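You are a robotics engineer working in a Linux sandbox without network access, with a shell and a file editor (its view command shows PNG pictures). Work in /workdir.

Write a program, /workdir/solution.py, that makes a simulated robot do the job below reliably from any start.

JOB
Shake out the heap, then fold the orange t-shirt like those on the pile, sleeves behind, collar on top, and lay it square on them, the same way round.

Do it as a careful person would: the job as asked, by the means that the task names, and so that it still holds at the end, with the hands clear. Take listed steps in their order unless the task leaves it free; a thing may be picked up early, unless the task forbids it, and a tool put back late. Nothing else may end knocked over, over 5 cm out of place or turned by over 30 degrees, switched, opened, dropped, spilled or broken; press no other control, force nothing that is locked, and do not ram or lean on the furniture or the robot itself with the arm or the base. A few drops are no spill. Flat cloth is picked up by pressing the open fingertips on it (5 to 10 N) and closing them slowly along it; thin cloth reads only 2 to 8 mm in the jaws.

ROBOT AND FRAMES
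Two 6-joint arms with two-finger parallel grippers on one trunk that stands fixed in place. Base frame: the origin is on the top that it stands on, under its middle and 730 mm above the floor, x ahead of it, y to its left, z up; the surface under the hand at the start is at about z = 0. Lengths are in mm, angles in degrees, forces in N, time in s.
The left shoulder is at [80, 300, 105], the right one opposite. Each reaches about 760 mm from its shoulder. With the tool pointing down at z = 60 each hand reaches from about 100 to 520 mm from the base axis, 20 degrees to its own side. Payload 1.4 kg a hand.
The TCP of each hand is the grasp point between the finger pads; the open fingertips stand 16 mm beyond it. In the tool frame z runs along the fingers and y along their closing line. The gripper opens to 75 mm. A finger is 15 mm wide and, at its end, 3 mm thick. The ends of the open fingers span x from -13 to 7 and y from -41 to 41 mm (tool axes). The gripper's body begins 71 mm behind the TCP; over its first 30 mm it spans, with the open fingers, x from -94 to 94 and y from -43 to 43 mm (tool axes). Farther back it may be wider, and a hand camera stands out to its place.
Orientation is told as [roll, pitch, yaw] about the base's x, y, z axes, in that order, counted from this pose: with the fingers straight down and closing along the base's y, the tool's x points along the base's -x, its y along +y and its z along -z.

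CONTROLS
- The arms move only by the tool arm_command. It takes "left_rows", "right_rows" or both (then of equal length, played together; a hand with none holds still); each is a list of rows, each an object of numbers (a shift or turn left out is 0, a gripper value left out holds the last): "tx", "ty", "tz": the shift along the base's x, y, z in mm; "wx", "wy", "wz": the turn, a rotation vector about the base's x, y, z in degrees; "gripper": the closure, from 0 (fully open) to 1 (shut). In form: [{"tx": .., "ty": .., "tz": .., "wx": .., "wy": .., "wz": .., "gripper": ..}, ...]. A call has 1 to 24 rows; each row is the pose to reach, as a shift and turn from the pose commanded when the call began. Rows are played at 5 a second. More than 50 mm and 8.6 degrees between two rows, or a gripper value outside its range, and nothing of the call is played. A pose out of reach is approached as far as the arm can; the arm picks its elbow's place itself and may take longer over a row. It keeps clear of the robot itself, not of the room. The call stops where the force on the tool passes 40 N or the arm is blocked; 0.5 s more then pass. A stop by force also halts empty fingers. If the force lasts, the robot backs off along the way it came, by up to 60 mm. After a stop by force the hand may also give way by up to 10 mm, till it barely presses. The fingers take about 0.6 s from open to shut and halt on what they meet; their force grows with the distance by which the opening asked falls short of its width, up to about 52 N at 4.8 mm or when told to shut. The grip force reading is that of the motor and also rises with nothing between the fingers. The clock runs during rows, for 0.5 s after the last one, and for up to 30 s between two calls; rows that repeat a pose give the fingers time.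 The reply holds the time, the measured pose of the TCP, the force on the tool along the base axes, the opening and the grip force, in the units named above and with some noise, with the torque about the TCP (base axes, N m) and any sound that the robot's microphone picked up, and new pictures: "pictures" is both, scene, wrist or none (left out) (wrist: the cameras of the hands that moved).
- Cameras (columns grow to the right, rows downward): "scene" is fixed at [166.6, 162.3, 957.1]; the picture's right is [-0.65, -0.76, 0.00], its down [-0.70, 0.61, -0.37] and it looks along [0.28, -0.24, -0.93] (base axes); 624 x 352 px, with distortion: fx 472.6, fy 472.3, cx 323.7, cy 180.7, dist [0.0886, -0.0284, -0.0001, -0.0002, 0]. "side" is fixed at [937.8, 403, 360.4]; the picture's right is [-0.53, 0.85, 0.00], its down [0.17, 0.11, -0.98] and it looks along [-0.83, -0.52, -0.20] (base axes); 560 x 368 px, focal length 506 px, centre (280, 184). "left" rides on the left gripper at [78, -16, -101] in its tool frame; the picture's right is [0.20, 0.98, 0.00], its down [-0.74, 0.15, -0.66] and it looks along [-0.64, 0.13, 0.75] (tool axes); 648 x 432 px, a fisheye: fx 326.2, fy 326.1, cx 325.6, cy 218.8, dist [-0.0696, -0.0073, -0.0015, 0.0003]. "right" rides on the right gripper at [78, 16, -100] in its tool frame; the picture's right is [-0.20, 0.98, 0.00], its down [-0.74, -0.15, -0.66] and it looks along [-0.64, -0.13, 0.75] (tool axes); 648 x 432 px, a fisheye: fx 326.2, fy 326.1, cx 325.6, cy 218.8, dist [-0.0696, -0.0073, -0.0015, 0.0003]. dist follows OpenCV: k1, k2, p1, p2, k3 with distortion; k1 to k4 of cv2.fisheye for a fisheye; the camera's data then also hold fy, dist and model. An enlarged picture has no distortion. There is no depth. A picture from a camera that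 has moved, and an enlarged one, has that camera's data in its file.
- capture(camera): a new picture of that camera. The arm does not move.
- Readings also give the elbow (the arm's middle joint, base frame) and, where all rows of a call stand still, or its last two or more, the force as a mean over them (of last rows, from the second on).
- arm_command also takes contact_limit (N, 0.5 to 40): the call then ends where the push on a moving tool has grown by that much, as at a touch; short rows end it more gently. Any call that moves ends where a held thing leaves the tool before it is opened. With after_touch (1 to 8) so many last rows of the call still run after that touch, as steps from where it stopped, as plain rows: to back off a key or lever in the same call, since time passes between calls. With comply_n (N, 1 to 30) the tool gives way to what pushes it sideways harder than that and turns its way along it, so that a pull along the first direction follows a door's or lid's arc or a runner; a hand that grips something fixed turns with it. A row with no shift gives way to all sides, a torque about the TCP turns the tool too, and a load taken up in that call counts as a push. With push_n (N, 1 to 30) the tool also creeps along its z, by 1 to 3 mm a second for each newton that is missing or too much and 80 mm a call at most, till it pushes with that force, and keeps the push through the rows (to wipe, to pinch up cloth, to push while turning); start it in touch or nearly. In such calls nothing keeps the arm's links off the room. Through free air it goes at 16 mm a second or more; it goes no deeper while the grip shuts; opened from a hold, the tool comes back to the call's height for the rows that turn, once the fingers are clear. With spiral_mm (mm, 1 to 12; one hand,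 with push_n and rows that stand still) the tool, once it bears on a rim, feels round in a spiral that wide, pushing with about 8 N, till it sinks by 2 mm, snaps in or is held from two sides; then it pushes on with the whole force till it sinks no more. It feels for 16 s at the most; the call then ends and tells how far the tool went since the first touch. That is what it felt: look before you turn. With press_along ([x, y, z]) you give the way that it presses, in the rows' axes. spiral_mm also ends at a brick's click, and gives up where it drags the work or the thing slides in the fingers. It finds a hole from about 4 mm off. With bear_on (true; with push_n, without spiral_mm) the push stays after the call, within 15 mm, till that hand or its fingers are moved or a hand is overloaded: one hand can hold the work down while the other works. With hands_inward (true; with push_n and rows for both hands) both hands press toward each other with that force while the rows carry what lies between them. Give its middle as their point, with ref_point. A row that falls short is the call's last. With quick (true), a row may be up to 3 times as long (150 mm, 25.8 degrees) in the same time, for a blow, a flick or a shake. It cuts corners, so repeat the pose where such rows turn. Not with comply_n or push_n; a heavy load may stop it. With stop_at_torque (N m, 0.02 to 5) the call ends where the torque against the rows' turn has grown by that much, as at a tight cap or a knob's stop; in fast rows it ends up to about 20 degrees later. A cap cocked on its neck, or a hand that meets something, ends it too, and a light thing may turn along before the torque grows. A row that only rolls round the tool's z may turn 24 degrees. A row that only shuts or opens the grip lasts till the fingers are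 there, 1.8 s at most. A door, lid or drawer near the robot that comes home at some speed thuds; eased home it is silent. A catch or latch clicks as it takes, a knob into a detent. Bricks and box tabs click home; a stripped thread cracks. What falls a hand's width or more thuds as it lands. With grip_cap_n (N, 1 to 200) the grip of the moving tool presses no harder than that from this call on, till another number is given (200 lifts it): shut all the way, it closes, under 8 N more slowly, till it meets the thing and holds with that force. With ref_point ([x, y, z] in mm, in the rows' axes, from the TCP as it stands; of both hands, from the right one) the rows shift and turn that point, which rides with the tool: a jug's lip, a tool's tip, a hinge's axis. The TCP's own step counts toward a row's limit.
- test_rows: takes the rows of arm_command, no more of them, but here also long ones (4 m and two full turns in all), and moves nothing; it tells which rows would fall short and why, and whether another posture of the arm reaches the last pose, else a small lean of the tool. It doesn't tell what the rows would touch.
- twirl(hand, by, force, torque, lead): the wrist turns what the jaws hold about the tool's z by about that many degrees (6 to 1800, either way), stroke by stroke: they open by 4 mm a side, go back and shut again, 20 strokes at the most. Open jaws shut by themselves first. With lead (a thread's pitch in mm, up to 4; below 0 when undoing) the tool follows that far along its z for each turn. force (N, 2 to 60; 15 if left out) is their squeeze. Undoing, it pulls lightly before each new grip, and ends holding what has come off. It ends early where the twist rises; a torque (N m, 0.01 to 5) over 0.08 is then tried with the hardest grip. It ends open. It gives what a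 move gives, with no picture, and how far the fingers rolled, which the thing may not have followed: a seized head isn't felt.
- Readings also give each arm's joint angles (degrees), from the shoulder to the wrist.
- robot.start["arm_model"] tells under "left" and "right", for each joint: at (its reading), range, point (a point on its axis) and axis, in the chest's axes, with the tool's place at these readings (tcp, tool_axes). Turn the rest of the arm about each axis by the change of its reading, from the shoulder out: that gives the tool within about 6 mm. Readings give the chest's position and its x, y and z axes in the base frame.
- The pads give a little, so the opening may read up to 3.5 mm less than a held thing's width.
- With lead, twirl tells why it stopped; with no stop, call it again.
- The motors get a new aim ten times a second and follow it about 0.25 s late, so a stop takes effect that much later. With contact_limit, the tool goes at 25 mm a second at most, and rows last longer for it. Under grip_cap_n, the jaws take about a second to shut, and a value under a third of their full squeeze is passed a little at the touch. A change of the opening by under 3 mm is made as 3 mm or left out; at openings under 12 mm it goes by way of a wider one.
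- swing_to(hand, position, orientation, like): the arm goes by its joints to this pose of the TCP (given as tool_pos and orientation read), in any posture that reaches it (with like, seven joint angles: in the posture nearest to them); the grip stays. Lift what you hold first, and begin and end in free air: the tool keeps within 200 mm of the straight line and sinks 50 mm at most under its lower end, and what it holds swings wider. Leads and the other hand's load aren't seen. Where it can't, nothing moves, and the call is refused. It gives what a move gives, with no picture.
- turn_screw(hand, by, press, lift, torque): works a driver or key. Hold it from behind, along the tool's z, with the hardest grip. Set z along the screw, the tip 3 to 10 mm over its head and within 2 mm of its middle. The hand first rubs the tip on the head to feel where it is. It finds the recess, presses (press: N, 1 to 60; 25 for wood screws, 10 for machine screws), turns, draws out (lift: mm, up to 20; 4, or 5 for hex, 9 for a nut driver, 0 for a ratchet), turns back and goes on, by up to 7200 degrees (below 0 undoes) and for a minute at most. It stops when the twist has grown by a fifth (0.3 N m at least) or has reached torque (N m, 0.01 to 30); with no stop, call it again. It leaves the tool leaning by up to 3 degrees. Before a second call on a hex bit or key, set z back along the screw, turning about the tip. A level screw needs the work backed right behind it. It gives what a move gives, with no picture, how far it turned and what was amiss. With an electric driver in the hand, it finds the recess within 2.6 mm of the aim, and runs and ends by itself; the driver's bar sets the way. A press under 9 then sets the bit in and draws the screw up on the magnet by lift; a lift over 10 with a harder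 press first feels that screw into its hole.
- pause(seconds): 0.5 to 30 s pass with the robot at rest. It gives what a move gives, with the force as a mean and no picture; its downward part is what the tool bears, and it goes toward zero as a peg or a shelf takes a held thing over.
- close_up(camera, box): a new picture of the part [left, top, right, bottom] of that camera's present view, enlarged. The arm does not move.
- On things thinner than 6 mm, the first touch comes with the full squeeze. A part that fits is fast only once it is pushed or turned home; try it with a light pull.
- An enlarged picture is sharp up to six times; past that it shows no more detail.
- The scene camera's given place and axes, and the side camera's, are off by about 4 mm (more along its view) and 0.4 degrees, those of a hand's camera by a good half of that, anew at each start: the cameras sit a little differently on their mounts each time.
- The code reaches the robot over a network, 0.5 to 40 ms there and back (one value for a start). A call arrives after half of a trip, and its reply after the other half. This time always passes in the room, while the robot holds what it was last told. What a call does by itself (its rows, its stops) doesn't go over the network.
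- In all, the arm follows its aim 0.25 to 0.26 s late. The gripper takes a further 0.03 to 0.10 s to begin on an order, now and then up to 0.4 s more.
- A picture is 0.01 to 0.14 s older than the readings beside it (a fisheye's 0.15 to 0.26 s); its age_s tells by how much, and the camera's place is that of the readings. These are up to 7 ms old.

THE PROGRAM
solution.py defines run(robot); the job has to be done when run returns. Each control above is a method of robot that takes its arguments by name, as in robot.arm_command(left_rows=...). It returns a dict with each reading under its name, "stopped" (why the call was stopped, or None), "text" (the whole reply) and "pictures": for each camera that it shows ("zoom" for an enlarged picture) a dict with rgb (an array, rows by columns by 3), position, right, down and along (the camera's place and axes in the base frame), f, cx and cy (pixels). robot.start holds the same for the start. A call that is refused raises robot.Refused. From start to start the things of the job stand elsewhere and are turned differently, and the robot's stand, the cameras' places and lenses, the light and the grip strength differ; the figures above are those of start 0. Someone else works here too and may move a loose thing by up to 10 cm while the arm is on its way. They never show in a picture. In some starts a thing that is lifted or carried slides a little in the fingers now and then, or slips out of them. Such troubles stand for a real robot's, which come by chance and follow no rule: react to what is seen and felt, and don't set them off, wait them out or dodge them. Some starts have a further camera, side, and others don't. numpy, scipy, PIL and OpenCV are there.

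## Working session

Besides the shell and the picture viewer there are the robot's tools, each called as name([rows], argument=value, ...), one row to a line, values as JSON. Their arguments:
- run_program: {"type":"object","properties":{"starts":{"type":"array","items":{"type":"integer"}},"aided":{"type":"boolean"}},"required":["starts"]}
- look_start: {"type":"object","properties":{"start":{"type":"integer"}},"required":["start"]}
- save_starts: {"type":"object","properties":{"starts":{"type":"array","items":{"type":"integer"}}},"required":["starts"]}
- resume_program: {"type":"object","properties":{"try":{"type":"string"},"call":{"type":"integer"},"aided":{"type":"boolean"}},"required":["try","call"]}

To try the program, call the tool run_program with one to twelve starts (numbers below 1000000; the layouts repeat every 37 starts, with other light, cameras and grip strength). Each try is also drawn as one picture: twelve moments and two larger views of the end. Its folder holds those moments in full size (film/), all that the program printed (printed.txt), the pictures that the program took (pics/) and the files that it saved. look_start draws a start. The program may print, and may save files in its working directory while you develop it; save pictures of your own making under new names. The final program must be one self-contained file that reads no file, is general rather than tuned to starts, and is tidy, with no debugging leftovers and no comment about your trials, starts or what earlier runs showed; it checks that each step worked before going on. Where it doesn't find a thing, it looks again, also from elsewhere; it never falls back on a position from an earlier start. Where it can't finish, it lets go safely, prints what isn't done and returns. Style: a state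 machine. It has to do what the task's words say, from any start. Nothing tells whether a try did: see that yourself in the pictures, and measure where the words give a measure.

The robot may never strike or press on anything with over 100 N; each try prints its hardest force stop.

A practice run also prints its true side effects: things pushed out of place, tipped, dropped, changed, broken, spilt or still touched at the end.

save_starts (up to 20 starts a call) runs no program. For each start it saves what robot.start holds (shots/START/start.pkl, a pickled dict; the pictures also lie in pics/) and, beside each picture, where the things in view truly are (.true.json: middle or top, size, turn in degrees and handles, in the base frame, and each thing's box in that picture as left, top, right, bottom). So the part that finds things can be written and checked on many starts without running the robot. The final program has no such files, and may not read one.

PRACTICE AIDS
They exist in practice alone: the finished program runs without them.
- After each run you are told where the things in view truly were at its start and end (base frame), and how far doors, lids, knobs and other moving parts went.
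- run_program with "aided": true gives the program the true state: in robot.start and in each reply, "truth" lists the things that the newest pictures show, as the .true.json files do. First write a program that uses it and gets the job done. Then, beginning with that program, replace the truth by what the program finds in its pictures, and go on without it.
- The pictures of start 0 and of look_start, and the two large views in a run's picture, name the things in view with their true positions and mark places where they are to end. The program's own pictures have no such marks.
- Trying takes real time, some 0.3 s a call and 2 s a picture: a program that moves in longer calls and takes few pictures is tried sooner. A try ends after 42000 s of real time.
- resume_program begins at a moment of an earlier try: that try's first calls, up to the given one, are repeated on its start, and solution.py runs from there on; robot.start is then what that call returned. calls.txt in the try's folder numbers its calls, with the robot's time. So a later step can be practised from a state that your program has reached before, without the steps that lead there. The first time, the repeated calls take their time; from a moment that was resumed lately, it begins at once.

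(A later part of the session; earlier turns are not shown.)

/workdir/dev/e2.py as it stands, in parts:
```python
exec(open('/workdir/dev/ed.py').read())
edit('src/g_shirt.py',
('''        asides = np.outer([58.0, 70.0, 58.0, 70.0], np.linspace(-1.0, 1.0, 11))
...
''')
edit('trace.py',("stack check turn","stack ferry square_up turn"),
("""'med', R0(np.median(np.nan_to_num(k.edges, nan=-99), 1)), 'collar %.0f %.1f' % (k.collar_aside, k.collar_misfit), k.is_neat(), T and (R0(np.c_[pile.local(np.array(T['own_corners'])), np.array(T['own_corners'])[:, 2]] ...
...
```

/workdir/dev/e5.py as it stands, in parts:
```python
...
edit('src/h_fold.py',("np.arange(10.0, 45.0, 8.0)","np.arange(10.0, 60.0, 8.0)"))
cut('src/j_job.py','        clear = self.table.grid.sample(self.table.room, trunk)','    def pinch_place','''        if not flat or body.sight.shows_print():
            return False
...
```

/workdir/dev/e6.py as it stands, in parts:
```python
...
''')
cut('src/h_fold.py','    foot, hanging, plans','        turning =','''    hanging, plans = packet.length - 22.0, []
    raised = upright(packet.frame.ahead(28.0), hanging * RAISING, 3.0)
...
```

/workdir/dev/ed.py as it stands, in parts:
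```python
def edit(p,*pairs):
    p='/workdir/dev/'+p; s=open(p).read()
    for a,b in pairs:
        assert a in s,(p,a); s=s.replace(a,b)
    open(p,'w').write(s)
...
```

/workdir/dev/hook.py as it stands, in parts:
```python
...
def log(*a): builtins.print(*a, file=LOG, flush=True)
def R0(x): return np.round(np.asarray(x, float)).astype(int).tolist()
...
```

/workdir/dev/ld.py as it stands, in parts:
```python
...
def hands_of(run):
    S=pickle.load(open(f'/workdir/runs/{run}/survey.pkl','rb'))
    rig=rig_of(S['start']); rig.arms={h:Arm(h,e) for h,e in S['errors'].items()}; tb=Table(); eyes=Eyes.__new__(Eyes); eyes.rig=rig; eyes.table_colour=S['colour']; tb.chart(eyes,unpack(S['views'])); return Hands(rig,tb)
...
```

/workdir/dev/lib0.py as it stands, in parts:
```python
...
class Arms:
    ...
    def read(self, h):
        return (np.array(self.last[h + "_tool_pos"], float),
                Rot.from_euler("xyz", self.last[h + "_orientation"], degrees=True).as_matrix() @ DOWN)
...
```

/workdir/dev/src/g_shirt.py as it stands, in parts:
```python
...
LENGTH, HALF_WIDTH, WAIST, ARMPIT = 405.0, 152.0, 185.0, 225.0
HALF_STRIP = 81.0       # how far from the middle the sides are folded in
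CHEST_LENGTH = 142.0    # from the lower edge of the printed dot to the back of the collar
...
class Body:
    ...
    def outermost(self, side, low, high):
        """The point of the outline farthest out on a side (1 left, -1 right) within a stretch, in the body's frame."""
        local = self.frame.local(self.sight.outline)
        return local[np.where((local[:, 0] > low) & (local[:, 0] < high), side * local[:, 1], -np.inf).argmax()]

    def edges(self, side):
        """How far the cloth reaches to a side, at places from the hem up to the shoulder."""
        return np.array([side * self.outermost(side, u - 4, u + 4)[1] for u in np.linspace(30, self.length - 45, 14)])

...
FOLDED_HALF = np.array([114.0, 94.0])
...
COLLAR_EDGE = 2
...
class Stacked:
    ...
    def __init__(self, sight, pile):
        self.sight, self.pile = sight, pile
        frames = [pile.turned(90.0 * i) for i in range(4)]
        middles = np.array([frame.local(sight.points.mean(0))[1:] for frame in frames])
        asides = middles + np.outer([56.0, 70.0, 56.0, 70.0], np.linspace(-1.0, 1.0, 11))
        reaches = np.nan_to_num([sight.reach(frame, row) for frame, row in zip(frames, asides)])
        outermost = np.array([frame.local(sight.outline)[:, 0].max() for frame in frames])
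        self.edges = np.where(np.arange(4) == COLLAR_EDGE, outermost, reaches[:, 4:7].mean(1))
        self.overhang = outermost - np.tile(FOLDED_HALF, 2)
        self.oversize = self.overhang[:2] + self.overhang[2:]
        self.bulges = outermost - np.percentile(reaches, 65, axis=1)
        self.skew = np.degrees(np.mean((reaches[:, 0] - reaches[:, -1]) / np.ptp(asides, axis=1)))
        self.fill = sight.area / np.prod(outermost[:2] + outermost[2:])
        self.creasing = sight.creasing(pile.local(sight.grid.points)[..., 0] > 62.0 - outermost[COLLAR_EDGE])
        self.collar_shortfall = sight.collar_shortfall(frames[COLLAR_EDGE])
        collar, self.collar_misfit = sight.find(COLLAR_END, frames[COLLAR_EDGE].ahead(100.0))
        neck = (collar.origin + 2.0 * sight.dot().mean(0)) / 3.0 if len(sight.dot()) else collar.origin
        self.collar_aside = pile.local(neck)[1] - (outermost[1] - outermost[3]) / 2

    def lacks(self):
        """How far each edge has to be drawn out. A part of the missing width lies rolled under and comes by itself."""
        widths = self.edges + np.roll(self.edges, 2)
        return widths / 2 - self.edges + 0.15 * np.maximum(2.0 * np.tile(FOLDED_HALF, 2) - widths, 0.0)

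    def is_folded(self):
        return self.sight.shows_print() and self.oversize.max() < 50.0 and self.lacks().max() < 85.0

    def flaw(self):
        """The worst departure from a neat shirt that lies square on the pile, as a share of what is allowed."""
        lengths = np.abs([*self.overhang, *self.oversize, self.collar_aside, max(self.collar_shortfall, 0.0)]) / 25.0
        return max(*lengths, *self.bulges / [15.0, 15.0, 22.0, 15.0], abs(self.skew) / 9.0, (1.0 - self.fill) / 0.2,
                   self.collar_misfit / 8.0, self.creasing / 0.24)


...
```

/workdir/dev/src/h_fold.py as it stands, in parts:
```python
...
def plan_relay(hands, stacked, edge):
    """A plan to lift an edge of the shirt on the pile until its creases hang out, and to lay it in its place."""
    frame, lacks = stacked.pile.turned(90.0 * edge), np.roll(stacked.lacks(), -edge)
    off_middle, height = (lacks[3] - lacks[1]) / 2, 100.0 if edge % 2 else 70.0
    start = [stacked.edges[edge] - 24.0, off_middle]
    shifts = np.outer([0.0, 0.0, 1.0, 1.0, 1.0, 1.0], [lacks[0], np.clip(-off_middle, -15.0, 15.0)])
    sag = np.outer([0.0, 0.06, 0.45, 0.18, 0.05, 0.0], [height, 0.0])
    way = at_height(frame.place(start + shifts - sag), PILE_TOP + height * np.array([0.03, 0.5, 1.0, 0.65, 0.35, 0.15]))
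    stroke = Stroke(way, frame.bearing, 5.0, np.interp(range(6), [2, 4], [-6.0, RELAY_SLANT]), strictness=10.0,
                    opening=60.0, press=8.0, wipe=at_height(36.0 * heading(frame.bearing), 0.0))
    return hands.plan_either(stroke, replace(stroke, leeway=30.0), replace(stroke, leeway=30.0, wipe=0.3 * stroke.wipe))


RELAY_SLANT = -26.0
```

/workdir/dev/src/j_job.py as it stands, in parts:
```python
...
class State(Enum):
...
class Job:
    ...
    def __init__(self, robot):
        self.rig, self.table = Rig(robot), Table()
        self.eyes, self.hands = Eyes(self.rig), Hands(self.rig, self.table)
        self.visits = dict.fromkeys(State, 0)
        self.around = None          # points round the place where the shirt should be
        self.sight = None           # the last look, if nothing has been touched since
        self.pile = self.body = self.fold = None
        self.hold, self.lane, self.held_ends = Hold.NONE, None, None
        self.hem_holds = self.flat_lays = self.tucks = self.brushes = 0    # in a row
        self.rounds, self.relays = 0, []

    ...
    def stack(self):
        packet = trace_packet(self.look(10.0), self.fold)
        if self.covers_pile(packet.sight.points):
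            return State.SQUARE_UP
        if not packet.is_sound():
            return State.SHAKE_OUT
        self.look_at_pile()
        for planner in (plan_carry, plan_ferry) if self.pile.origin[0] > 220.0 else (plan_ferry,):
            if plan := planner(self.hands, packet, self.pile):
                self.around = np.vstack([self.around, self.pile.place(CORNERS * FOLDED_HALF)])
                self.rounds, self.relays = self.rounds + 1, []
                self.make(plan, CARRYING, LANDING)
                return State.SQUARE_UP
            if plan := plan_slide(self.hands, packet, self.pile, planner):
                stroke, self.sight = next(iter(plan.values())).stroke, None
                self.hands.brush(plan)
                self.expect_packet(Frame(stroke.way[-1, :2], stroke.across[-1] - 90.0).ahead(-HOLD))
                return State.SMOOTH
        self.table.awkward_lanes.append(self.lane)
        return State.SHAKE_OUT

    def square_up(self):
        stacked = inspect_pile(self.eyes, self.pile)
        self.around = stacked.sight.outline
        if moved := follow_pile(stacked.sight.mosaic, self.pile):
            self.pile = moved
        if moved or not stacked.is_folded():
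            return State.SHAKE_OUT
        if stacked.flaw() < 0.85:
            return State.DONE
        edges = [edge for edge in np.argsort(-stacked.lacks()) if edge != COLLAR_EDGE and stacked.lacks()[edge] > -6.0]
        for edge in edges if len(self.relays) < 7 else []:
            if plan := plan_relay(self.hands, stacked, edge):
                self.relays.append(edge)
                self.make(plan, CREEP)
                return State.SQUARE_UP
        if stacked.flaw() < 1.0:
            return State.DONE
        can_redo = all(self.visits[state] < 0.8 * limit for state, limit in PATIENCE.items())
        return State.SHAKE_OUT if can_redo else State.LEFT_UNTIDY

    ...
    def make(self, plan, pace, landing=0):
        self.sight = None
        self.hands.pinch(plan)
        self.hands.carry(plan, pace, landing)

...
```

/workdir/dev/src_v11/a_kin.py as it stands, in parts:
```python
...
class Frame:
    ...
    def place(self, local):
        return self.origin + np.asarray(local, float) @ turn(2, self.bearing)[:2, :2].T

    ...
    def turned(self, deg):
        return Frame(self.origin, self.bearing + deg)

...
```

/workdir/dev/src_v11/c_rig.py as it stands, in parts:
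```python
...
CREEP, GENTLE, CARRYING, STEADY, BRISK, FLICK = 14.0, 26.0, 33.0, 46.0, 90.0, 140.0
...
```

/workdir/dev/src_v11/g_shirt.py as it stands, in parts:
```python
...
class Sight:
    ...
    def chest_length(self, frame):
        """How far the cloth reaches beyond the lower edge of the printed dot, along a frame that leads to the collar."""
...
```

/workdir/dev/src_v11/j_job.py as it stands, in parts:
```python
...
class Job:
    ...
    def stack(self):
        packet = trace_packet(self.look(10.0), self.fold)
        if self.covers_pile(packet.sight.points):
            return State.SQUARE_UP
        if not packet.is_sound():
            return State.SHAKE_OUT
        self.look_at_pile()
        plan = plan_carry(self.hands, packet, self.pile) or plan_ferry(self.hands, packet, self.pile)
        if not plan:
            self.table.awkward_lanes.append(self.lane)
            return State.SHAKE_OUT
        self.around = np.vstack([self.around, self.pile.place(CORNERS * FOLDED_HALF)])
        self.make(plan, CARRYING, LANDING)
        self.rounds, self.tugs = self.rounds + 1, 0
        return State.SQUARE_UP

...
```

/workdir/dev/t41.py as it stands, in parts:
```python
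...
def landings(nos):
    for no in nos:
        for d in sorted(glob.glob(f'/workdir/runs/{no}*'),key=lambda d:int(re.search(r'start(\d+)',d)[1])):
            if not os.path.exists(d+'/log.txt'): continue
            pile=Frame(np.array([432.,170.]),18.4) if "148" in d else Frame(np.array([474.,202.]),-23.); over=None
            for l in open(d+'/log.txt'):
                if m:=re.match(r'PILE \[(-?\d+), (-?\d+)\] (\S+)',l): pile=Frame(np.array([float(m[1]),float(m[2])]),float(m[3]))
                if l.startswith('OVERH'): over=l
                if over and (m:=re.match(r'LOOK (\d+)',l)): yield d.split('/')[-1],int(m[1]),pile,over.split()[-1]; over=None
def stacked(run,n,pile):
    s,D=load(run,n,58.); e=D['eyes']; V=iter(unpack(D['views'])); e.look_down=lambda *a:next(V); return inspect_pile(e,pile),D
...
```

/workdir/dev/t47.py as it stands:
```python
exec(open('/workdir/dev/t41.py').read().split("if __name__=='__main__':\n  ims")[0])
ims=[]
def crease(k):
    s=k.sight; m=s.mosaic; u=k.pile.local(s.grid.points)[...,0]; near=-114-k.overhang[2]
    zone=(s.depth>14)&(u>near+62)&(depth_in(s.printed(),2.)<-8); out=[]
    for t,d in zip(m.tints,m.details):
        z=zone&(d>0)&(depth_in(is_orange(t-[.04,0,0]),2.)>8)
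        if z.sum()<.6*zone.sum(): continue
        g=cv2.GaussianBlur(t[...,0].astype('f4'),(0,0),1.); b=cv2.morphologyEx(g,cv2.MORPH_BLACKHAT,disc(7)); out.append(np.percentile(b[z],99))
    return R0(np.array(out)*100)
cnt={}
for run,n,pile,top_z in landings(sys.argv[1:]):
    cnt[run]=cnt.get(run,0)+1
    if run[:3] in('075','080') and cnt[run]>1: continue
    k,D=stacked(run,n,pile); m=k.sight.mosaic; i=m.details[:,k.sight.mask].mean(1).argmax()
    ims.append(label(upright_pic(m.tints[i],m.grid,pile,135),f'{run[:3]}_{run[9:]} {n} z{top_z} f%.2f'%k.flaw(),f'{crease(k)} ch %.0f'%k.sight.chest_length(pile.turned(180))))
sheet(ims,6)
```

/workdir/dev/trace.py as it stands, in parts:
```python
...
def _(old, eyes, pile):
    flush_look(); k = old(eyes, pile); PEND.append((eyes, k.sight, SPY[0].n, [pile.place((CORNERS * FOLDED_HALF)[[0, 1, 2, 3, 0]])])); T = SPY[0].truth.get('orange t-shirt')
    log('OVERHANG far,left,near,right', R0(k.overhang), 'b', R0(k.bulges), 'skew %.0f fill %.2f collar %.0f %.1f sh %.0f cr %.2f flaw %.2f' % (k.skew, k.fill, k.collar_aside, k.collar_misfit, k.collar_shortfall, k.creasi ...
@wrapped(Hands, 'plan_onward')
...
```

View /workdir/dev/m.png

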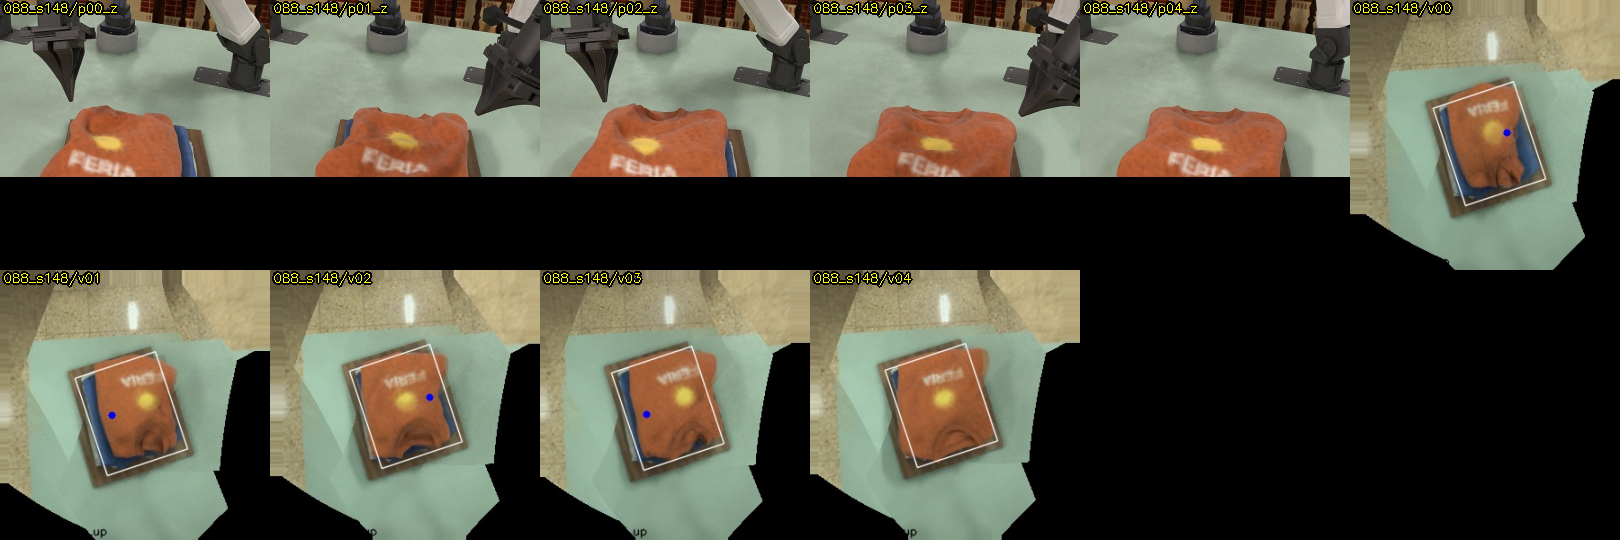

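```bash
cd /workdir/dev; cat >> ed.py <<'EOF'
def cut(path, a, b, new):
    s = open(path).read(); i = s.index(a); j = s.index(b, i) if b else len(s); open(path, 'w').write(s[:i] + new + s[j:])
EOF
cat > /tmp/e.py <<'EOF'
from ed import edit, cut
edit('src/g_shirt.py', ('HALF_STRIP = 81.0 ', 'HALF_STRIP = 80.0 '),
('''        self.edges = np.where(np.arange(4) == COLLAR_EDGE, outermost, reaches[:, 4:7].mean(1))
''', '''        self.asides, self.edges = asides, reaches.copy()
        self.edges[COLLAR_EDGE] += outermost[COLLAR_EDGE] - reaches[COLLAR_EDGE].mean() - 3.0
'''), ('''        """How far each edge has to be drawn out. A part of the missing width lies rolled under and comes by itself."""
        widths = self.edges + np.roll(self.edges, 2)
        return widths / 2 - self.edges + 0.15 * np.maximum(2.0 * np.tile(FOLDED_HALF, 2) - widths, 0.0)
''', '''        """How far the points of each edge have to be drawn out. Some of the missing width unrolls by itself."""
        widths = self.edges + np.roll(self.edges, 2, 0)[:, ::-1]
        return widths / 2 - self.edges + 0.25 * np.maximum(2.0 * np.tile(FOLDED_HALF, 2)[:, None] - widths, 0.0)

    def pull(self, edge):
        """How far to draw an edge out, and by which point in its frame: nearer to the end that lacks more."""
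        asides, lacks = self.asides[edge], self.lacks()[edge]
        slope = np.polyfit(asides, lacks, 1)[0]
        offset = np.clip(slope * 6000.0 / max(lacks.mean(), 15.0), -50.0, 50.0)
        aside = asides.mean() + offset
        return lacks.mean() + slope * offset, np.array([np.interp(aside, asides, self.edges[edge]), aside])
'''), ('self.lacks().max() < 85.0', 'self.lacks().mean(1).max() < 85.0'))
cut('src/h_fold.py', '    frame, lacks = stacked', '    sag =', '''    frame, height = stacked.pile.turned(90.0 * edge), 100.0 if edge % 2 else 70.0
    lack, start = stacked.pull(edge)
    sideways = np.clip((stacked.overhang[edge - 1] - stacked.overhang[edge - 3]) / 2, -10.0, 10.0)
    shifts = np.outer([0.0, 0.0, 1.0, 1.0, 1.0, 1.0], [lack - 14.0, sideways])
''')
edit('src/h_fold.py', ('RELAY_SLANT]', '-26.0]'), ('RELAY_SLANT = -26.0\n\n\n', ''),
 ('''hang out, and to lay it in its place."""''', '''hang out, and to lay it in its place.

    The last bit of the way is left to the wipe of the opened fingers.
    """'''))
cut('src/j_job.py', '        if stacked.flaw() < 0.85:', '        can_redo', '''        pulls = {edge: stacked.pull(edge)[0] for edge in range(4) if edge != COLLAR_EDGE}
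        for edge in sorted(pulls, key=pulls.get, reverse=True):
            helpful = stacked.flaw() > 0.8 + 0.03 * self.relays and pulls[edge] > 6.0 and self.relays < 6
            if plan := helpful and plan_relay(self.hands, stacked, edge):
                self.relays += 1
                self.make(plan, CREEP)
                return State.SQUARE_UP
        if stacked.flaw() < min(0.9 + 0.04 * self.rounds, 1.0):
            return State.DONE
''')
edit('src/j_job.py', ('self.rounds + 1, []', 'self.rounds + 1, 0'), ('''self.brushes = 0    # in a row
        self.rounds, self.relays = 0, []''', '''self.brushes = self.relays = 0    # in a row
        self.rounds = 0'''))
edit('trace.py', ("log('LACKS', R0(k.lacks()),", "log('NOTE pulls', [(int(k.pull(e)[0]), int(k.pull(e)[1][1])) for e in (0, 1, 3)], R0(k.edges[1, ::2]), R0(k.edges[3, ::-2])); log('LACKS',"))
edit('t47.py', ("f'{crease(k)} ch %.0f'%k.sight.chest_length(pile.turned(180))", "f'{R0(k.overhang)} b{R0(k.bulges)}'.replace(' ',''),'cr %.2f fill %.2f'%(k.creasing,k.fill)"))
EOF
PYTHONPATH=. python3 /tmp/e.py; cat > t49.py <<'EOF'
exec(open('/workdir/dev/t41.py').read().split("if __name__=='__main__':\n  ims")[0])
H=hands_of('075_start148')
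for run,n,pile,z in landings(sys.argv[1:]):
    k,D=stacked(run,n,pile); print(run,n,z,'%.2f'%k.flaw(),[(int(k.pull(e)[0]),int(k.pull(e)[1][1])) for e in (0,1,3)],int(k.collar_aside),int(k.collar_shortfall),R0(k.bulges),bool(plan_relay(H,k,1)))
EOF
python3 t49.py 075 076 088; cat tfake.py | head -30; cd ..; python3 dev/build.py trace,x1
```

```text
075_start148 11 105.0 1.18 [(22, 10), (-6, 24), (7, 1)] -8 11 [2, 3, 6, 1] True
075_start149 11 104.0 0.65 [(14, 12), (0, 8), (0, -5)] -7 -6 [4, 3, 6, 1] True
075_start155 13 112.0 1.85 [(20, -24), (-3, -2), (21, -10)] 10 15 [11, 1, 6, 5] True
075_start158 9 106.0 1.19 [(26, -14), (15, 55), (-7, 26)] -23 -15 [2, 11, 5, 5] True
075_start163 13 93.0 0.61 [(9, -9), (-2, 11), (3, 7)] 2 -4 [1, 3, 8, 2] True
075_start174 13 91.0 0.72 [(4, -11), (3, 42), (15, 44)] -1 -2 [2, 4, 11, 4] True
075_start181 14 105.0 1.59 [(50, 22), (31, -8), (-23, -46)] -7 2 [11, 9, 7, 4] True
076_start148 1 88.0 0.93 [(1, 4), (0, -1), (0, 2)] -14 -9 [1, 3, 6, 3] True
088_start148 0 113.0 1.36 [(-11, -13), (17, -72), (27, -27)] 9 0 [4, 1, 6, 15] True
088_start148 1 102.0 1.26 [(-3, -66), (28, -49), (0, -33)] 1 17 [3, 1, 10, 18] True
088_start148 2 102.0 1.36 [(2, -43), (11, -59), (19, -40)] 5 22 [2, 13, 9, 18] True
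088_start148 3 98.0 1.72 [(-2, -7), (28, -58), (-9, -41)] -12 4 [1, 7, 14, 24] True
088_start148 4 100.0 2.04 [(-1, -8), (12, -52), (10, -47)] -6 4 [1, 8, 8, 20] True
import sys,os; sys.path.insert(0,'/workdir/dev'); from fake import *
os.chdir('/tmp/w'); exec(compile(open('/workdir/solution.py').read(),'/workdir/solution.py','exec'))
def rect(t): return np.array(t['centre'][:2])+np.array([[1,1],[1,-1],[-1,-1],[-1,1]])*t['size'][:2]/2@turn(2,t['yaw'])[:2,:2].T
s=int(sys.argv[1]); f=Painter(globals(),s,[]); T={t['name']:t for t in f.start['truth']}; o=T['orange t-shirt']; shirt=np.array(o['corners'])[:,:2]
if len(sys.argv)>2:
    H=np.array([[0,150],[245,145],[225,195],[320,235],[375,150],[400,55],[390,0]],float); shirt=np.vstack([H,H[::-1]*[1,-1]])+[190,-200]
    o.update(own_corners=[[130,-100,0],[130,-400,0],[450,-15,0],[450,-485,0]],neck=[520,-250,0],lies_open=1)
f.polys=[([[-150,420],[650,420],[650,-800],[-150,-800]],(140,168,146)),(rect(T['linen board']),(120,95,70)),(rect(T['small wash basket']),(170,150,100)),(shirt,(170,90,55))]
for k in PATIENCE: PATIENCE[k]=3
run(f); print("".join(l[:200] for l in open("log.txt") if not l.startswith(("  #","LOOK"))))
```

run_program(starts=[189,191,202,210,215,217,186,192,195,203,205,218], aided=true)

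```text
start 189: the program ran to its end; ended at 733 s after 393 calls; force stops 0; side effects: none; picture: runs/089_start189/film.png
truly, at the start (base frame, mm): orange t-shirt middle [255.0, 156.0, 32.0], its own corners (two of the hem, then the upper outer ends) [[212.0, 168.0, 2.0], [274.0, 172.0, 1.0], [353.0, 175.0, 1.0], [231.0, 95.0, 1.0]], the middle of its top edge [286.0, 172.0, 51.0], 19% lying open; small wash basket middle [625.0, -77.0, 33.0], turned 165.0 degrees
truly, at the end (base frame, mm): orange t-shirt middle [-124.0, 270.0, 65.0], its own corners (two of the hem, then the upper outer ends) [[-134.0, 212.0, 66.0], [-162.0, 221.0, 74.0], [-105.0, 212.0, 57.0], [-105.0, 258.0, 64.0]], the middle of its top edge [-128.0, 149.0, 51.0], 30% lying open; folded blue t-shirt middle [-110.0, 259.0, 39.0], turned -178.0 degrees; folded white t-shirt middle [-119.0, 259.0, 18.0], turned 180.0 degrees; linen board middle [-123.0, 260.0, 4.0], turned -179.0 degrees

start 191: the program ran to its end; ended at 828 s after 446 calls; force stops 0; side effects: none; picture: runs/089_start191/film.png
truly, at the start (base frame, mm): orange t-shirt middle [189.0, -123.0, 31.0], its own corners (two of the hem, then the upper outer ends) [[122.0, -125.0, 2.0], [177.0, -120.0, 2.0], [223.0, -217.0, 1.0], [133.0, -47.0, 1.0]], the middle of its top edge [292.0, -132.0, 2.0], 21% lying open; small wash basket middle [439.0, 245.0, 33.0], turned -86.0 degrees; folded blue t-shirt middle [125.0, -533.0, 39.0], turned -98.0 degrees; folded white t-shirt middle [122.0, -546.0, 18.0], turned -101.0 degrees; linen board middle [123.0, -537.0, 4.0], turned -99.0 degrees
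truly, at the end (base frame, mm): orange t-shirt middle [133.0, -537.0, 77.0], its own corners (two of the hem, then the upper outer ends) [[179.0, -547.0, 78.0], [144.0, -566.0, 77.0], [165.0, -512.0, 103.0], [176.0, -542.0, 93.0]], the middle of its top edge [239.0, -516.0, 57.0], 20% lying open; folded blue t-shirt middle [125.0, -533.0, 39.0], turned -98.0 degrees; folded white t-shirt middle [122.0, -546.0, 18.0], turned -101.0 degrees; linen board middle [123.0, -537.0, 4.0], turned -99.0 degrees

start 202: the program ran to its end; ended at 542 s after 321 calls; force stops 0; side effects: none; picture: runs/089_start202/film.png
truly, at the start (base frame, mm): orange t-shirt middle [201.0, -147.0, 31.0], its own corners (two of the hem, then the upper outer ends) [[267.0, -138.0, 2.0], [212.0, -148.0, 2.0], [157.0, -56.0, 1.0], [264.0, -216.0, 1.0]], the middle of its top edge [97.0, -148.0, 2.0], 21% lying open; small wash basket middle [420.0, 282.0, 33.0], turned -89.0 degrees; folded blue t-shirt middle [200.0, -555.0, 39.0], turned -91.0 degrees; folded white t-shirt middle [198.0, -569.0, 18.0], turned -94.0 degrees; linen board middle [198.0, -560.0, 4.0], turned -93.0 degrees
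truly, at the end (base frame, mm): orange t-shirt middle [179.0, -550.0, 66.0], its own corners (two of the hem, then the upper outer ends) [[241.0, -541.0, 75.0], [238.0, -586.0, 72.0], [230.0, -523.0, 66.0], [198.0, -522.0, 67.0]], the middle of its top edge [269.0, -550.0, 56.0], 26% lying open; folded blue t-shirt middle [200.0, -555.0, 39.0], turned -91.0 degrees; folded white t-shirt middle [199.0, -569.0, 18.0], turned -94.0 degrees; linen board middle [198.0, -560.0, 4.0], turned -93.0 degrees

start 210: the program ran to its end; ended at 523 s after 303 calls; force stops 0; side effects: none; picture: runs/089_start210/film.png
truly, at the start (base frame, mm): orange t-shirt middle [205.0, 390.0, 32.0], its own corners (two of the hem, then the upper outer ends) [[163.0, 374.0, 2.0], [211.0, 414.0, 1.0], [272.0, 464.0, 1.0], [223.0, 327.0, 1.0]], the middle of its top edge [220.0, 422.0, 51.0], 19% lying open; small wash basket middle [635.0, 477.0, 33.0], turned -143.0 degrees
truly, at the end (base frame, mm): orange t-shirt middle [-180.0, 194.0, 64.0], its own corners (two of the hem, then the upper outer ends) [[-129.0, 157.0, 54.0], [-144.0, 149.0, 67.0], [-189.0, 172.0, 78.0], [-103.0, 245.0, 51.0]], the middle of its top edge [-81.0, 126.0, 51.0], 28% lying open
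Looking again, because a move ended early: out of reach.

start 215: the program ran to its end; ended at 591 s after 337 calls; force stops 0; side effects: none; picture: runs/089_start215/film.png
truly, at the start (base frame, mm): orange t-shirt middle [202.0, 360.0, 32.0], its own corners (two of the hem, then the upper outer ends) [[161.0, 342.0, 2.0], [207.0, 384.0, 1.0], [266.0, 436.0, 1.0], [222.0, 297.0, 1.0]], the middle of its top edge [216.0, 392.0, 51.0], 19% lying open; small wash basket middle [621.0, 464.0, 33.0], turned -152.0 degrees
truly, at the end (base frame, mm): orange t-shirt middle [-167.0, 179.0, 69.0], its own corners (two of the hem, then the upper outer ends) [[-104.0, 179.0, 62.0], [-109.0, 128.0, 70.0], [-119.0, 163.0, 94.0], [-169.0, 220.0, 51.0]], the middle of its top edge [-74.0, 140.0, 55.0], 23% lying open
Looking again, because the arms find no free way.
Looking again, because a move ended early: out of reach.
Looking again, because the arms find no free way.
Looking again, because the arms find no free way.
Looking again, because the arms find no free way.

start 217: the program ran to its end; ended at 784 s after 416 calls; force stops 0; side effects: feria tee is still touched; picture: runs/089_start217/film.png
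truly, at the start (base frame, mm): orange t-shirt middle [226.0, 146.0, 32.0], its own corners (two of the hem, then the upper outer ends) [[251.0, 109.0, 2.0], [201.0, 147.0, 1.0], [140.0, 196.0, 1.0], [284.0, 177.0, 1.0]], the middle of its top edge [192.0, 154.0, 51.0], 20% lying open; small wash basket middle [344.0, -269.0, 33.0], turned 146.0 degrees
truly, at the end (base frame, mm): orange t-shirt middle [90.0, -6.0, 21.0], its own corners (two of the hem, then the upper outer ends) [[53.0, -16.0, 15.0], [62.0, 15.0, 24.0], [87.0, -13.0, 7.0], [67.0, -39.0, 25.0]], the middle of its top edge [46.0, -8.0, 12.0], 20% lying open; small wash basket middle [345.0, -270.0, 33.0], turned 146.0 degrees
Looking again, because a hand is empty.

start 186: the program ran to its end; ended at 467 s after 270 calls; force stops 0; side effects: none; picture: runs/089_start186/film.png
truly, at the start (base frame, mm): orange t-shirt middle [347.0, -263.0, 32.0], its own corners (two of the hem, then the upper outer ends) [[359.0, -220.0, 2.0], [363.0, -282.0, 1.0], [366.0, -361.0, 1.0], [286.0, -239.0, 1.0]], the middle of its top edge [363.0, -294.0, 51.0], 19% lying open; folded blue t-shirt middle [438.0, 166.0, 39.0], turned 98.0 degrees; folded white t-shirt middle [436.0, 170.0, 18.0], turned 96.0 degrees; linen board middle [438.0, 171.0, 4.0], turned 97.0 degrees
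truly, at the end (base frame, mm): orange t-shirt middle [453.0, 162.0, 64.0], its own corners (two of the hem, then the upper outer ends) [[375.0, 137.0, 59.0], [387.0, 178.0, 55.0], [446.0, 142.0, 66.0], [461.0, 80.0, 69.0]], the middle of its top edge [339.0, 141.0, 51.0], 26% lying open; small wash basket middle [118.0, -660.0, 33.0], turned 100.0 degrees

start 192: the program ran to its end; ended at 732 s after 384 calls; force stops 0; side effects: none; picture: runs/089_start192/film.png
truly, at the start (base frame, mm): orange t-shirt middle [300.0, -231.0, 32.0], its own corners (two of the hem, then the upper outer ends) [[285.0, -273.0, 2.0], [286.0, -210.0, 1.0], [289.0, -132.0, 1.0], [360.0, -259.0, 1.0]], the middle of its top edge [287.0, -198.0, 51.0], 20% lying open; folded blue t-shirt middle [372.0, 154.0, 39.0], turned 90.0 degrees; folded white t-shirt middle [371.0, 161.0, 18.0], turned 88.0 degrees; linen board middle [373.0, 159.0, 4.0], turned 89.0 degrees
truly, at the end (base frame, mm): orange t-shirt middle [343.0, -211.0, 5.0], its own corners (two of the hem, then the upper outer ends) [[202.0, -409.0, 4.0], [122.0, -128.0, 2.0], [423.0, -67.0, 13.0], [500.0, -386.0, 12.0]], the middle of its top edge [529.0, -153.0, 2.0], 86% lying open; small wash basket middle [42.0, -574.0, 33.0], turned 64.0 degrees; folded blue t-shirt middle [372.0, 154.0, 39.0], turned 90.0 degrees; folded white t-shirt middle [371.0, 161.0, 18.0], turned 88.0 degrees; linen board middle [373.0, 159.0, 4.0], turned 89.0 degrees

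start 195: the program ran to its end; ended at 525 s after 310 calls; force stops 0; side effects: none; picture: runs/089_start195/film.png
truly, at the start (base frame, mm): orange t-shirt middle [420.0, -312.0, 31.0], its own corners (two of the hem, then the upper outer ends) [[487.0, -319.0, 2.0], [431.0, -316.0, 2.0], [398.0, -214.0, 1.0], [466.0, -394.0, 1.0]], the middle of its top edge [319.0, -290.0, 2.0], 21% lying open; folded blue t-shirt middle [520.0, 101.0, 39.0], turned 93.0 degrees; folded white t-shirt middle [519.0, 104.0, 18.0], turned 90.0 degrees; linen board middle [521.0, 106.0, 4.0], turned 92.0 degrees
truly, at the end (base frame, mm): orange t-shirt middle [534.0, 120.0, 66.0], its own corners (two of the hem, then the upper outer ends) [[460.0, 107.0, 53.0], [473.0, 156.0, 53.0], [528.0, 99.0, 69.0], [529.0, 51.0, 62.0]], the middle of its top edge [428.0, 82.0, 51.0], 28% lying open; folded blue t-shirt middle [521.0, 101.0, 39.0], turned 93.0 degrees; folded white t-shirt middle [519.0, 104.0, 18.0], turned 90.0 degrees; linen board middle [522.0, 106.0, 4.0], turned 92.0 degrees

start 203: the program ran to its end; ended at 449 s after 265 calls; force stops 0; side effects: none; picture: runs/089_start203/film.png
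truly, at the start (base frame, mm): orange t-shirt middle [285.0, -219.0, 32.0], its own corners (two of the hem, then the upper outer ends) [[269.0, -261.0, 2.0], [271.0, -199.0, 1.0], [274.0, -120.0, 1.0], [344.0, -248.0, 1.0]], the middle of its top edge [272.0, -187.0, 51.0], 20% lying open; folded blue t-shirt middle [334.0, 204.0, 39.0], turned 99.0 degrees; folded white t-shirt middle [332.0, 206.0, 18.0], turned 97.0 degrees; linen board middle [335.0, 209.0, 4.0], turned 98.0 degrees; clogged disc pack middle [281.0, -364.0, -181.0], turned 87.0 degrees; soap mould base middle [244.0, 267.0, -153.0], turned 87.0 degrees; filter spares board middle [281.0, -364.0, -191.0], turned 87.0 degrees; cross divider middle [349.0, -74.0, -159.0], turned 87.0 degrees; grooved mould side middle [199.0, -476.0, -167.0], turned 177.0 degrees; long divider middle [232.0, 59.0, -168.0], turned 177.0 degrees; grooved mould side middle [196.0, -531.0, -167.0], turned 177.0 degrees
truly, at the end (base frame, mm): orange t-shirt middle [347.0, 203.0, 63.0], its own corners (two of the hem, then the upper outer ends) [[253.0, 175.0, 59.0], [247.0, 223.0, 54.0], [352.0, 154.0, 68.0], [325.0, 223.0, 57.0]], the middle of its top edge [236.0, 194.0, 53.0], 27% lying open; small wash basket middle [45.0, -571.0, 33.0], turned 99.0 degrees; folded blue t-shirt middle [334.0, 204.0, 39.0], turned 99.0 degrees

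start 205: the program ran to its end; ended at 596 s after 340 calls; force stops 0; side effects: none; picture: runs/089_start205/film.png
truly, at the start (base frame, mm): orange t-shirt middle [339.0, -226.0, 32.0], its own corners (two of the hem, then the upper outer ends) [[322.0, -268.0, 2.0], [325.0, -205.0, 1.0], [331.0, -127.0, 1.0], [397.0, -257.0, 1.0]], the middle of its top edge [327.0, -193.0, 51.0], 20% lying open; folded blue t-shirt middle [402.0, 173.0, 39.0], turned 96.0 degrees; folded white t-shirt middle [400.0, 176.0, 18.0], turned 93.0 degrees; linen board middle [403.0, 178.0, 4.0], turned 95.0 degrees; small wash basket middle [88.0, -587.0, 33.0], turned 84.0 degrees
truly, at the end (base frame, mm): orange t-shirt middle [425.0, 180.0, 62.0], its own corners (two of the hem, then the upper outer ends) [[372.0, 130.0, 61.0], [350.0, 209.0, 56.0], [388.0, 158.0, 55.0], [467.0, 102.0, 64.0]], the middle of its top edge [313.0, 178.0, 51.0], 27% lying open; small wash basket middle [88.0, -587.0, 33.0], turned 84.0 degrees

start 218: the program ran to its end; ended at 526 s after 306 calls; force stops 0; side effects: none; picture: runs/089_start218/film.png
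truly, at the start (base frame, mm): orange t-shirt middle [443.0, -292.0, 32.0], its own corners (two of the hem, then the upper outer ends) [[457.0, -249.0, 2.0], [457.0, -312.0, 1.0], [454.0, -390.0, 1.0], [383.0, -264.0, 1.0]], the middle of its top edge [456.0, -324.0, 51.0], 19% lying open; folded blue t-shirt middle [515.0, 145.0, 39.0], turned 77.0 degrees; folded white t-shirt middle [519.0, 157.0, 18.0], turned 75.0 degrees; linen board middle [517.0, 150.0, 4.0], turned 76.0 degrees
truly, at the end (base frame, mm): orange t-shirt middle [532.0, 152.0, 65.0], its own corners (two of the hem, then the upper outer ends) [[449.0, 172.0, 54.0], [516.0, 187.0, 56.0], [494.0, 167.0, 71.0], [494.0, 113.0, 66.0]], the middle of its top edge [416.0, 173.0, 51.0], 30% lying open; folded blue t-shirt middle [515.0, 145.0, 39.0], turned 77.0 degrees; folded white t-shirt middle [519.0, 157.0, 18.0], turned 75.0 degrees; linen board middle [517.0, 150.0, 4.0], turned 76.0 degrees; small wash basket middle [183.0, -701.0, 33.0], turned 88.0 degrees
```

```bash
cd /workdir; cat > dev/s2.py <<'EOF'
"""s2.py RUNNO [starts]: short story of each try"""
import sys,glob,re
for d in sorted(glob.glob(f'/workdir/runs/{sys.argv[1]}*'),key=lambda d:int(re.search(r'start(\d+)',d)[1])):
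    s=re.search(r'start(\d+)',d)[1]
    if sys.argv[2:] and s not in sys.argv[2:]: continue
    out=f'== {s} ({int(s)%37}) '; n=0; pk=''
    for l in open(d+'/log.txt'):
        l=l.strip()
        if l.startswith('PINCH'): n+=1
        elif m:=re.match(r'STATE (\w+) -> (\w+) call (\d+) t (\d+) real (\d+)',l):
            if m[2] not in('SMOOTH','STACK') and m[1]!='survey': out+=f'{n}p {m[2]}#{m[3]}/{m[5]} '
            n=0
            if m[1]=='stack': out+=pk+' '
        elif l.startswith('PACKET'): pk=l[7:].replace(', ',',')
        elif l.startswith('OVERH'): out+='\n    '+l[29:].replace(', ',',')+' '
        elif l.startswith(('SETB','HALT','Trace')) or 'Error' in l: out+='{'+l[:60]+'} '
    print(out)
EOF
python3 dev/s2.py 089; python3 dev/t47.py 089
```

```text
== 186 (1) 5p FOLD_SIDES#177/2196 4p FOLD_IN_HALF#222/2723 1p SQUARE_UP#257/3660 [430,-226] 194.0 [219,189] short -2 fill 0.91 
    [-8,1,1,7] b [2,2,8,6] skew -3 fill 0.89 collar -4 3.0 sh -4 cr 0.10 flaw 0.55 True 95.0 0p DONE#267/3676 
== 189 (4) 8p FOLD_SIDES#219/3394 4p FOLD_IN_HALF#266/3908 1p SQUARE_UP#298/4653 [365,174] 160.7 [242,194] short 7 fill 0.92 
    [-1,-6,12,-17] b [5,3,7,14] skew -1 fill 0.75 collar 7 6.0 sh 26 cr 0.13 flaw 1.26 True 130.0 
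    [1,-20,9,13] b [4,2,8,4] skew -1 fill 0.80 collar -6 3.0 sh 17 cr 0.46 flaw 1.93 True 99.0 
    [-3,6,-7,7] b [2,2,3,8] skew -3 fill 0.83 collar 18 4.9 sh 36 cr 0.19 flaw 1.45 True 98.0 
    [5,-1,-6,12] b [3,3,4,11] skew -3 fill 0.81 collar 11 5.1 sh 19 cr 0.32 flaw 1.35 True 97.0 
    [-1,14,-3,10] b [2,8,7,12] skew -4 fill 0.80 collar 22 5.3 sh 24 cr 0.20 flaw 0.99 True 94.0 
    [5,-10,12,29] b [3,9,7,2] skew 0 fill 0.86 collar 1 2.4 sh 1 cr 0.12 flaw 1.18 True 89.0 
    [-5,15,10,17] b [4,3,7,4] skew -1 fill 0.85 collar 24 3.1 sh 7 cr 0.22 flaw 1.31 True 94.0 6p SHAKE_OUT#391/5797 {HALT checked} 
== 191 (6) 4p FOLD_SIDES#152/1634 4p FOLD_IN_HALF#200/2142 1p SQUARE_UP#235/3049 [410,-189] 212.5 [234,200] short -2 fill 0.93 
    [-22,-9,23,16] b [9,6,3,17] skew 3 fill 0.68 collar -9 5.0 sh 142 cr 0.20 flaw 5.68 False 122.0 0p SHAKE_OUT#244/3063 7p FOLD_SIDES#364/5018 4p FOLD_IN_HALF#409/5341 1p SQUARE_UP#446/5864 [428,-180] 216.4 [244,197] short -3 fill 0.91 {HALT time} 
== 192 (7) 7p FOLD_SIDES#209/2890 4p FOLD_IN_HALF#250/3482 0p SHAKE_OUT#262/3741 [366,-189] 195.8 [192,180] short 142 fill 0.72 {HALT time} 
== 195 (10) 2p FOLD_SIDES#124/1073 4p FOLD_IN_HALF#173/1612 1p SQUARE_UP#207/2387 [441,-273] 221.6 [242,190] short -10 fill 0.91 
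    [-8,-5,9,11] b [4,14,8,2] skew -1 fill 0.83 collar -17 5.6 sh -5 cr 0.15 flaw 0.91 True 106.0 
    [8,-15,1,14] b [3,4,9,1] skew -0 fill 0.86 collar -14 3.7 sh -12 cr 0.21 flaw 0.89 True 107.0 
    [3,24,5,-10] b [7,11,9,3] skew 3 fill 0.83 collar -13 3.5 sh -7 cr 0.15 flaw 0.95 True 93.0 
    [0,17,1,10] b [3,11,14,3] skew 7 fill 0.80 collar -25 2.6 sh 3 cr 0.15 flaw 1.09 True 98.0 
    [10,17,-3,4] b [1,7,12,1] skew 8 fill 0.81 collar -19 3.3 sh -13 cr 0.15 flaw 0.95 True 95.0 
    [8,15,-6,15] b [1,9,13,3] skew 5 fill 0.82 collar -27 2.9 sh -10 cr 0.15 flaw 1.18 True 97.0 
    [3,32,0,-2] b [2,10,12,2] skew 8 fill 0.77 collar -22 2.7 sh 4 cr 0.16 flaw 1.28 True 100.0 6p SHAKE_OUT#308/4224 {HALT checked} 
== 202 (17) 3p FOLD_SIDES#145/1535 4p FOLD_IN_HALF#189/2006 1p SQUARE_UP#225/2961 [426,-139] 205.1 [240,181] short -4 fill 0.94 
    [-2,-20,20,-9] b [8,4,4,17] skew -2 fill 0.78 collar -1 6.5 sh 9 cr 0.67 flaw 2.79 True 114.0 
    [2,-21,20,15] b [7,10,7,4] skew 4 fill 0.77 collar -9 4.2 sh -1 cr 0.48 flaw 2.01 True 102.0 
    [4,-3,1,9] b [8,6,8,9] skew 5 fill 0.76 collar 15 2.6 sh 24 cr 0.37 flaw 1.52 True 106.0 
    [8,-21,2,22] b [5,8,15,6] skew 4 fill 0.74 collar -8 2.8 sh 19 cr 0.48 flaw 1.99 True 99.0 
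    [7,1,-7,18] b [4,3,15,6] skew 6 fill 0.76 collar 8 1.4 sh 30 cr 0.25 flaw 1.21 True 103.0 
    [4,8,7,13] b [3,1,11,11] skew 3 fill 0.76 collar 15 1.9 sh 22 cr 0.22 flaw 1.21 True 109.0 
    [8,-7,-3,18] b [2,4,14,4] skew 5 fill 0.79 collar -3 3.2 sh 32 cr 0.14 flaw 1.26 True 102.0 6p SHAKE_OUT#319/4602 {HALT checked} 
== 203 (18) 4p FOLD_SIDES#156/1898 4p FOLD_IN_HALF#201/2470 1p SQUARE_UP#237/3381 [366,-162] 194.8 [213,181] short -10 fill 0.85 
    [0,11,-5,-4] b [3,5,10,12] skew -2 fill 0.84 collar 16 1.8 sh -4 cr 0.36 flaw 1.50 True 94.0 
    [-2,-2,3,9] b [4,5,9,5] skew -3 fill 0.87 collar 11 2.0 sh -12 cr 0.17 flaw 0.71 True 92.0 1p DONE#261/3709 
== 205 (20) 8p FOLD_SIDES#220/3304 4p FOLD_IN_HALF#264/3824 1p SQUARE_UP#300/4531 [405,-220] 183.0 [226,191] short 2 fill 0.90 
    [0,17,0,5] b [1,6,15,2] skew 2 fill 0.84 collar 11 1.9 sh 2 cr 0.23 flaw 0.97 True 91.0 
    [13,21,-17,-1] b [1,9,6,1] skew -1 fill 0.86 collar 7 3.0 sh -5 cr 0.15 flaw 0.84 True 90.0 
    [9,19,-11,4] b [2,9,9,2] skew -2 fill 0.85 collar 4 2.5 sh -0 cr 0.18 flaw 0.91 True 90.0 2p DONE#337/4928 
== 210 (25) 4p FOLD_SIDES#150/1876 4p FOLD_IN_HALF#194/2400 1p SQUARE_UP#227/3256 [360,144] 142.6 [230,178] short 3 fill 0.93 
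    [10,3,9,-22] b [6,18,10,4] skew 2 fill 0.78 collar 8 6.0 sh 21 cr 0.14 flaw 1.20 True 111.0 
    [8,-2,-2,-3] b [4,19,9,5] skew 5 fill 0.75 collar 4 4.9 sh 37 cr 0.12 flaw 1.48 True 105.0 {SETBACK square_up a move ended early: out of reach} 
    [10,-3,-2,-2] b [5,20,8,4] skew 6 fill 0.75 collar 4 4.8 sh 34 cr 0.10 flaw 1.36 True 105.0 
    [-5,25,10,-21] b [3,7,8,6] skew 6 fill 0.81 collar 19 4.0 sh 23 cr 0.13 flaw 0.99 True 98.0 
    [0,15,6,15] b [2,12,13,3] skew 7 fill 0.76 collar 3 3.8 sh 43 cr 0.09 flaw 1.71 True 95.0 
    [17,7,-9,11] b [2,2,10,3] skew 2 fill 0.84 collar 19 3.2 sh 9 cr 0.11 flaw 0.78 True 91.0 5p DONE#300/4503 
== 215 (30) 5p FOLD_SIDES#169/2356 4p FOLD_IN_HALF#212/2931 1p SQUARE_UP#244/4072 [387,76] 134.8 [235,186] short 6 fill 0.86 
    [-5,-1,14,-19] b [2,14,3,4] skew 3 fill 0.78 collar 3 8.4 sh 9 cr 0.25 flaw 1.12 True 111.0 
    [-1,-26,6,17] b [3,5,4,3] skew 11 fill 0.80 collar -0 3.6 sh 4 cr 0.35 flaw 1.44 True 103.0 {SETBACK square_up the arms find no free way} 
    [-1,-27,6,17] b [2,5,6,2] skew 11 fill 0.80 collar -0 3.8 sh 6 cr 0.35 flaw 1.46 True 103.0 {SETBACK square_up a move ended early: out of reach} 
    [-1,-28,6,17] b [2,5,6,3] skew 10 fill 0.79 collar -1 3.8 sh 4 cr 0.49 flaw 2.03 True 103.0 {SETBACK square_up the arms find no free way} 
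    [-1,-27,7,17] b [3,4,5,2] skew 11 fill 0.79 collar -0 3.7 sh 5 cr 0.48 flaw 1.99 True 103.0 {SETBACK square_up the arms find no free way} 
    [-1,-26,6,16] b [2,6,5,3] skew 11 fill 0.79 collar -1 3.6 sh 5 cr 0.47 flaw 1.96 True 103.0 {SETBACK square_up the arms find no free way} 
    [-1,-27,3,16] b [2,5,4,2] skew 10 fill 0.80 collar 0 3.6 sh 7 cr 0.47 flaw 1.94 True 103.0 6p SHAKE_OUT#335/4577 {HALT checked} 
== 217 (32) 5p FOLD_SIDES#173/2248 4p FOLD_IN_HALF#219/2977 0p SHAKE_OUT#219/2977 7p FOLD_SIDES#335/5161 {SETBACK fold_sides a hand is empty} 5p FOLD_IN_HALF#392/5592 {HALT time} 
== 218 (33) 5p FOLD_SIDES#167/2097 4p FOLD_IN_HALF#214/2677 1p SQUARE_UP#248/3538 [429,-234] 216.0 [241,208] short 0 fill 0.91 
    [-15,8,18,22] b [8,2,9,2] skew -1 fill 0.85 collar -2 4.4 sh -2 cr 0.15 flaw 1.21 True 109.0 
    [-4,8,9,22] b [4,4,7,5] skew 2 fill 0.84 collar 4 4.1 sh -4 cr 0.13 flaw 1.20 True 98.0 
    [4,16,2,19] b [3,6,7,4] skew 2 fill 0.83 collar 5 5.7 sh -11 cr 0.14 flaw 1.42 True 105.0 
    [2,20,0,14] b [3,3,5,3] skew 2 fill 0.86 collar 10 4.3 sh -8 cr 0.12 flaw 1.35 True 94.0 3p SHAKE_OUT#304/4426 {HALT checked} 
```

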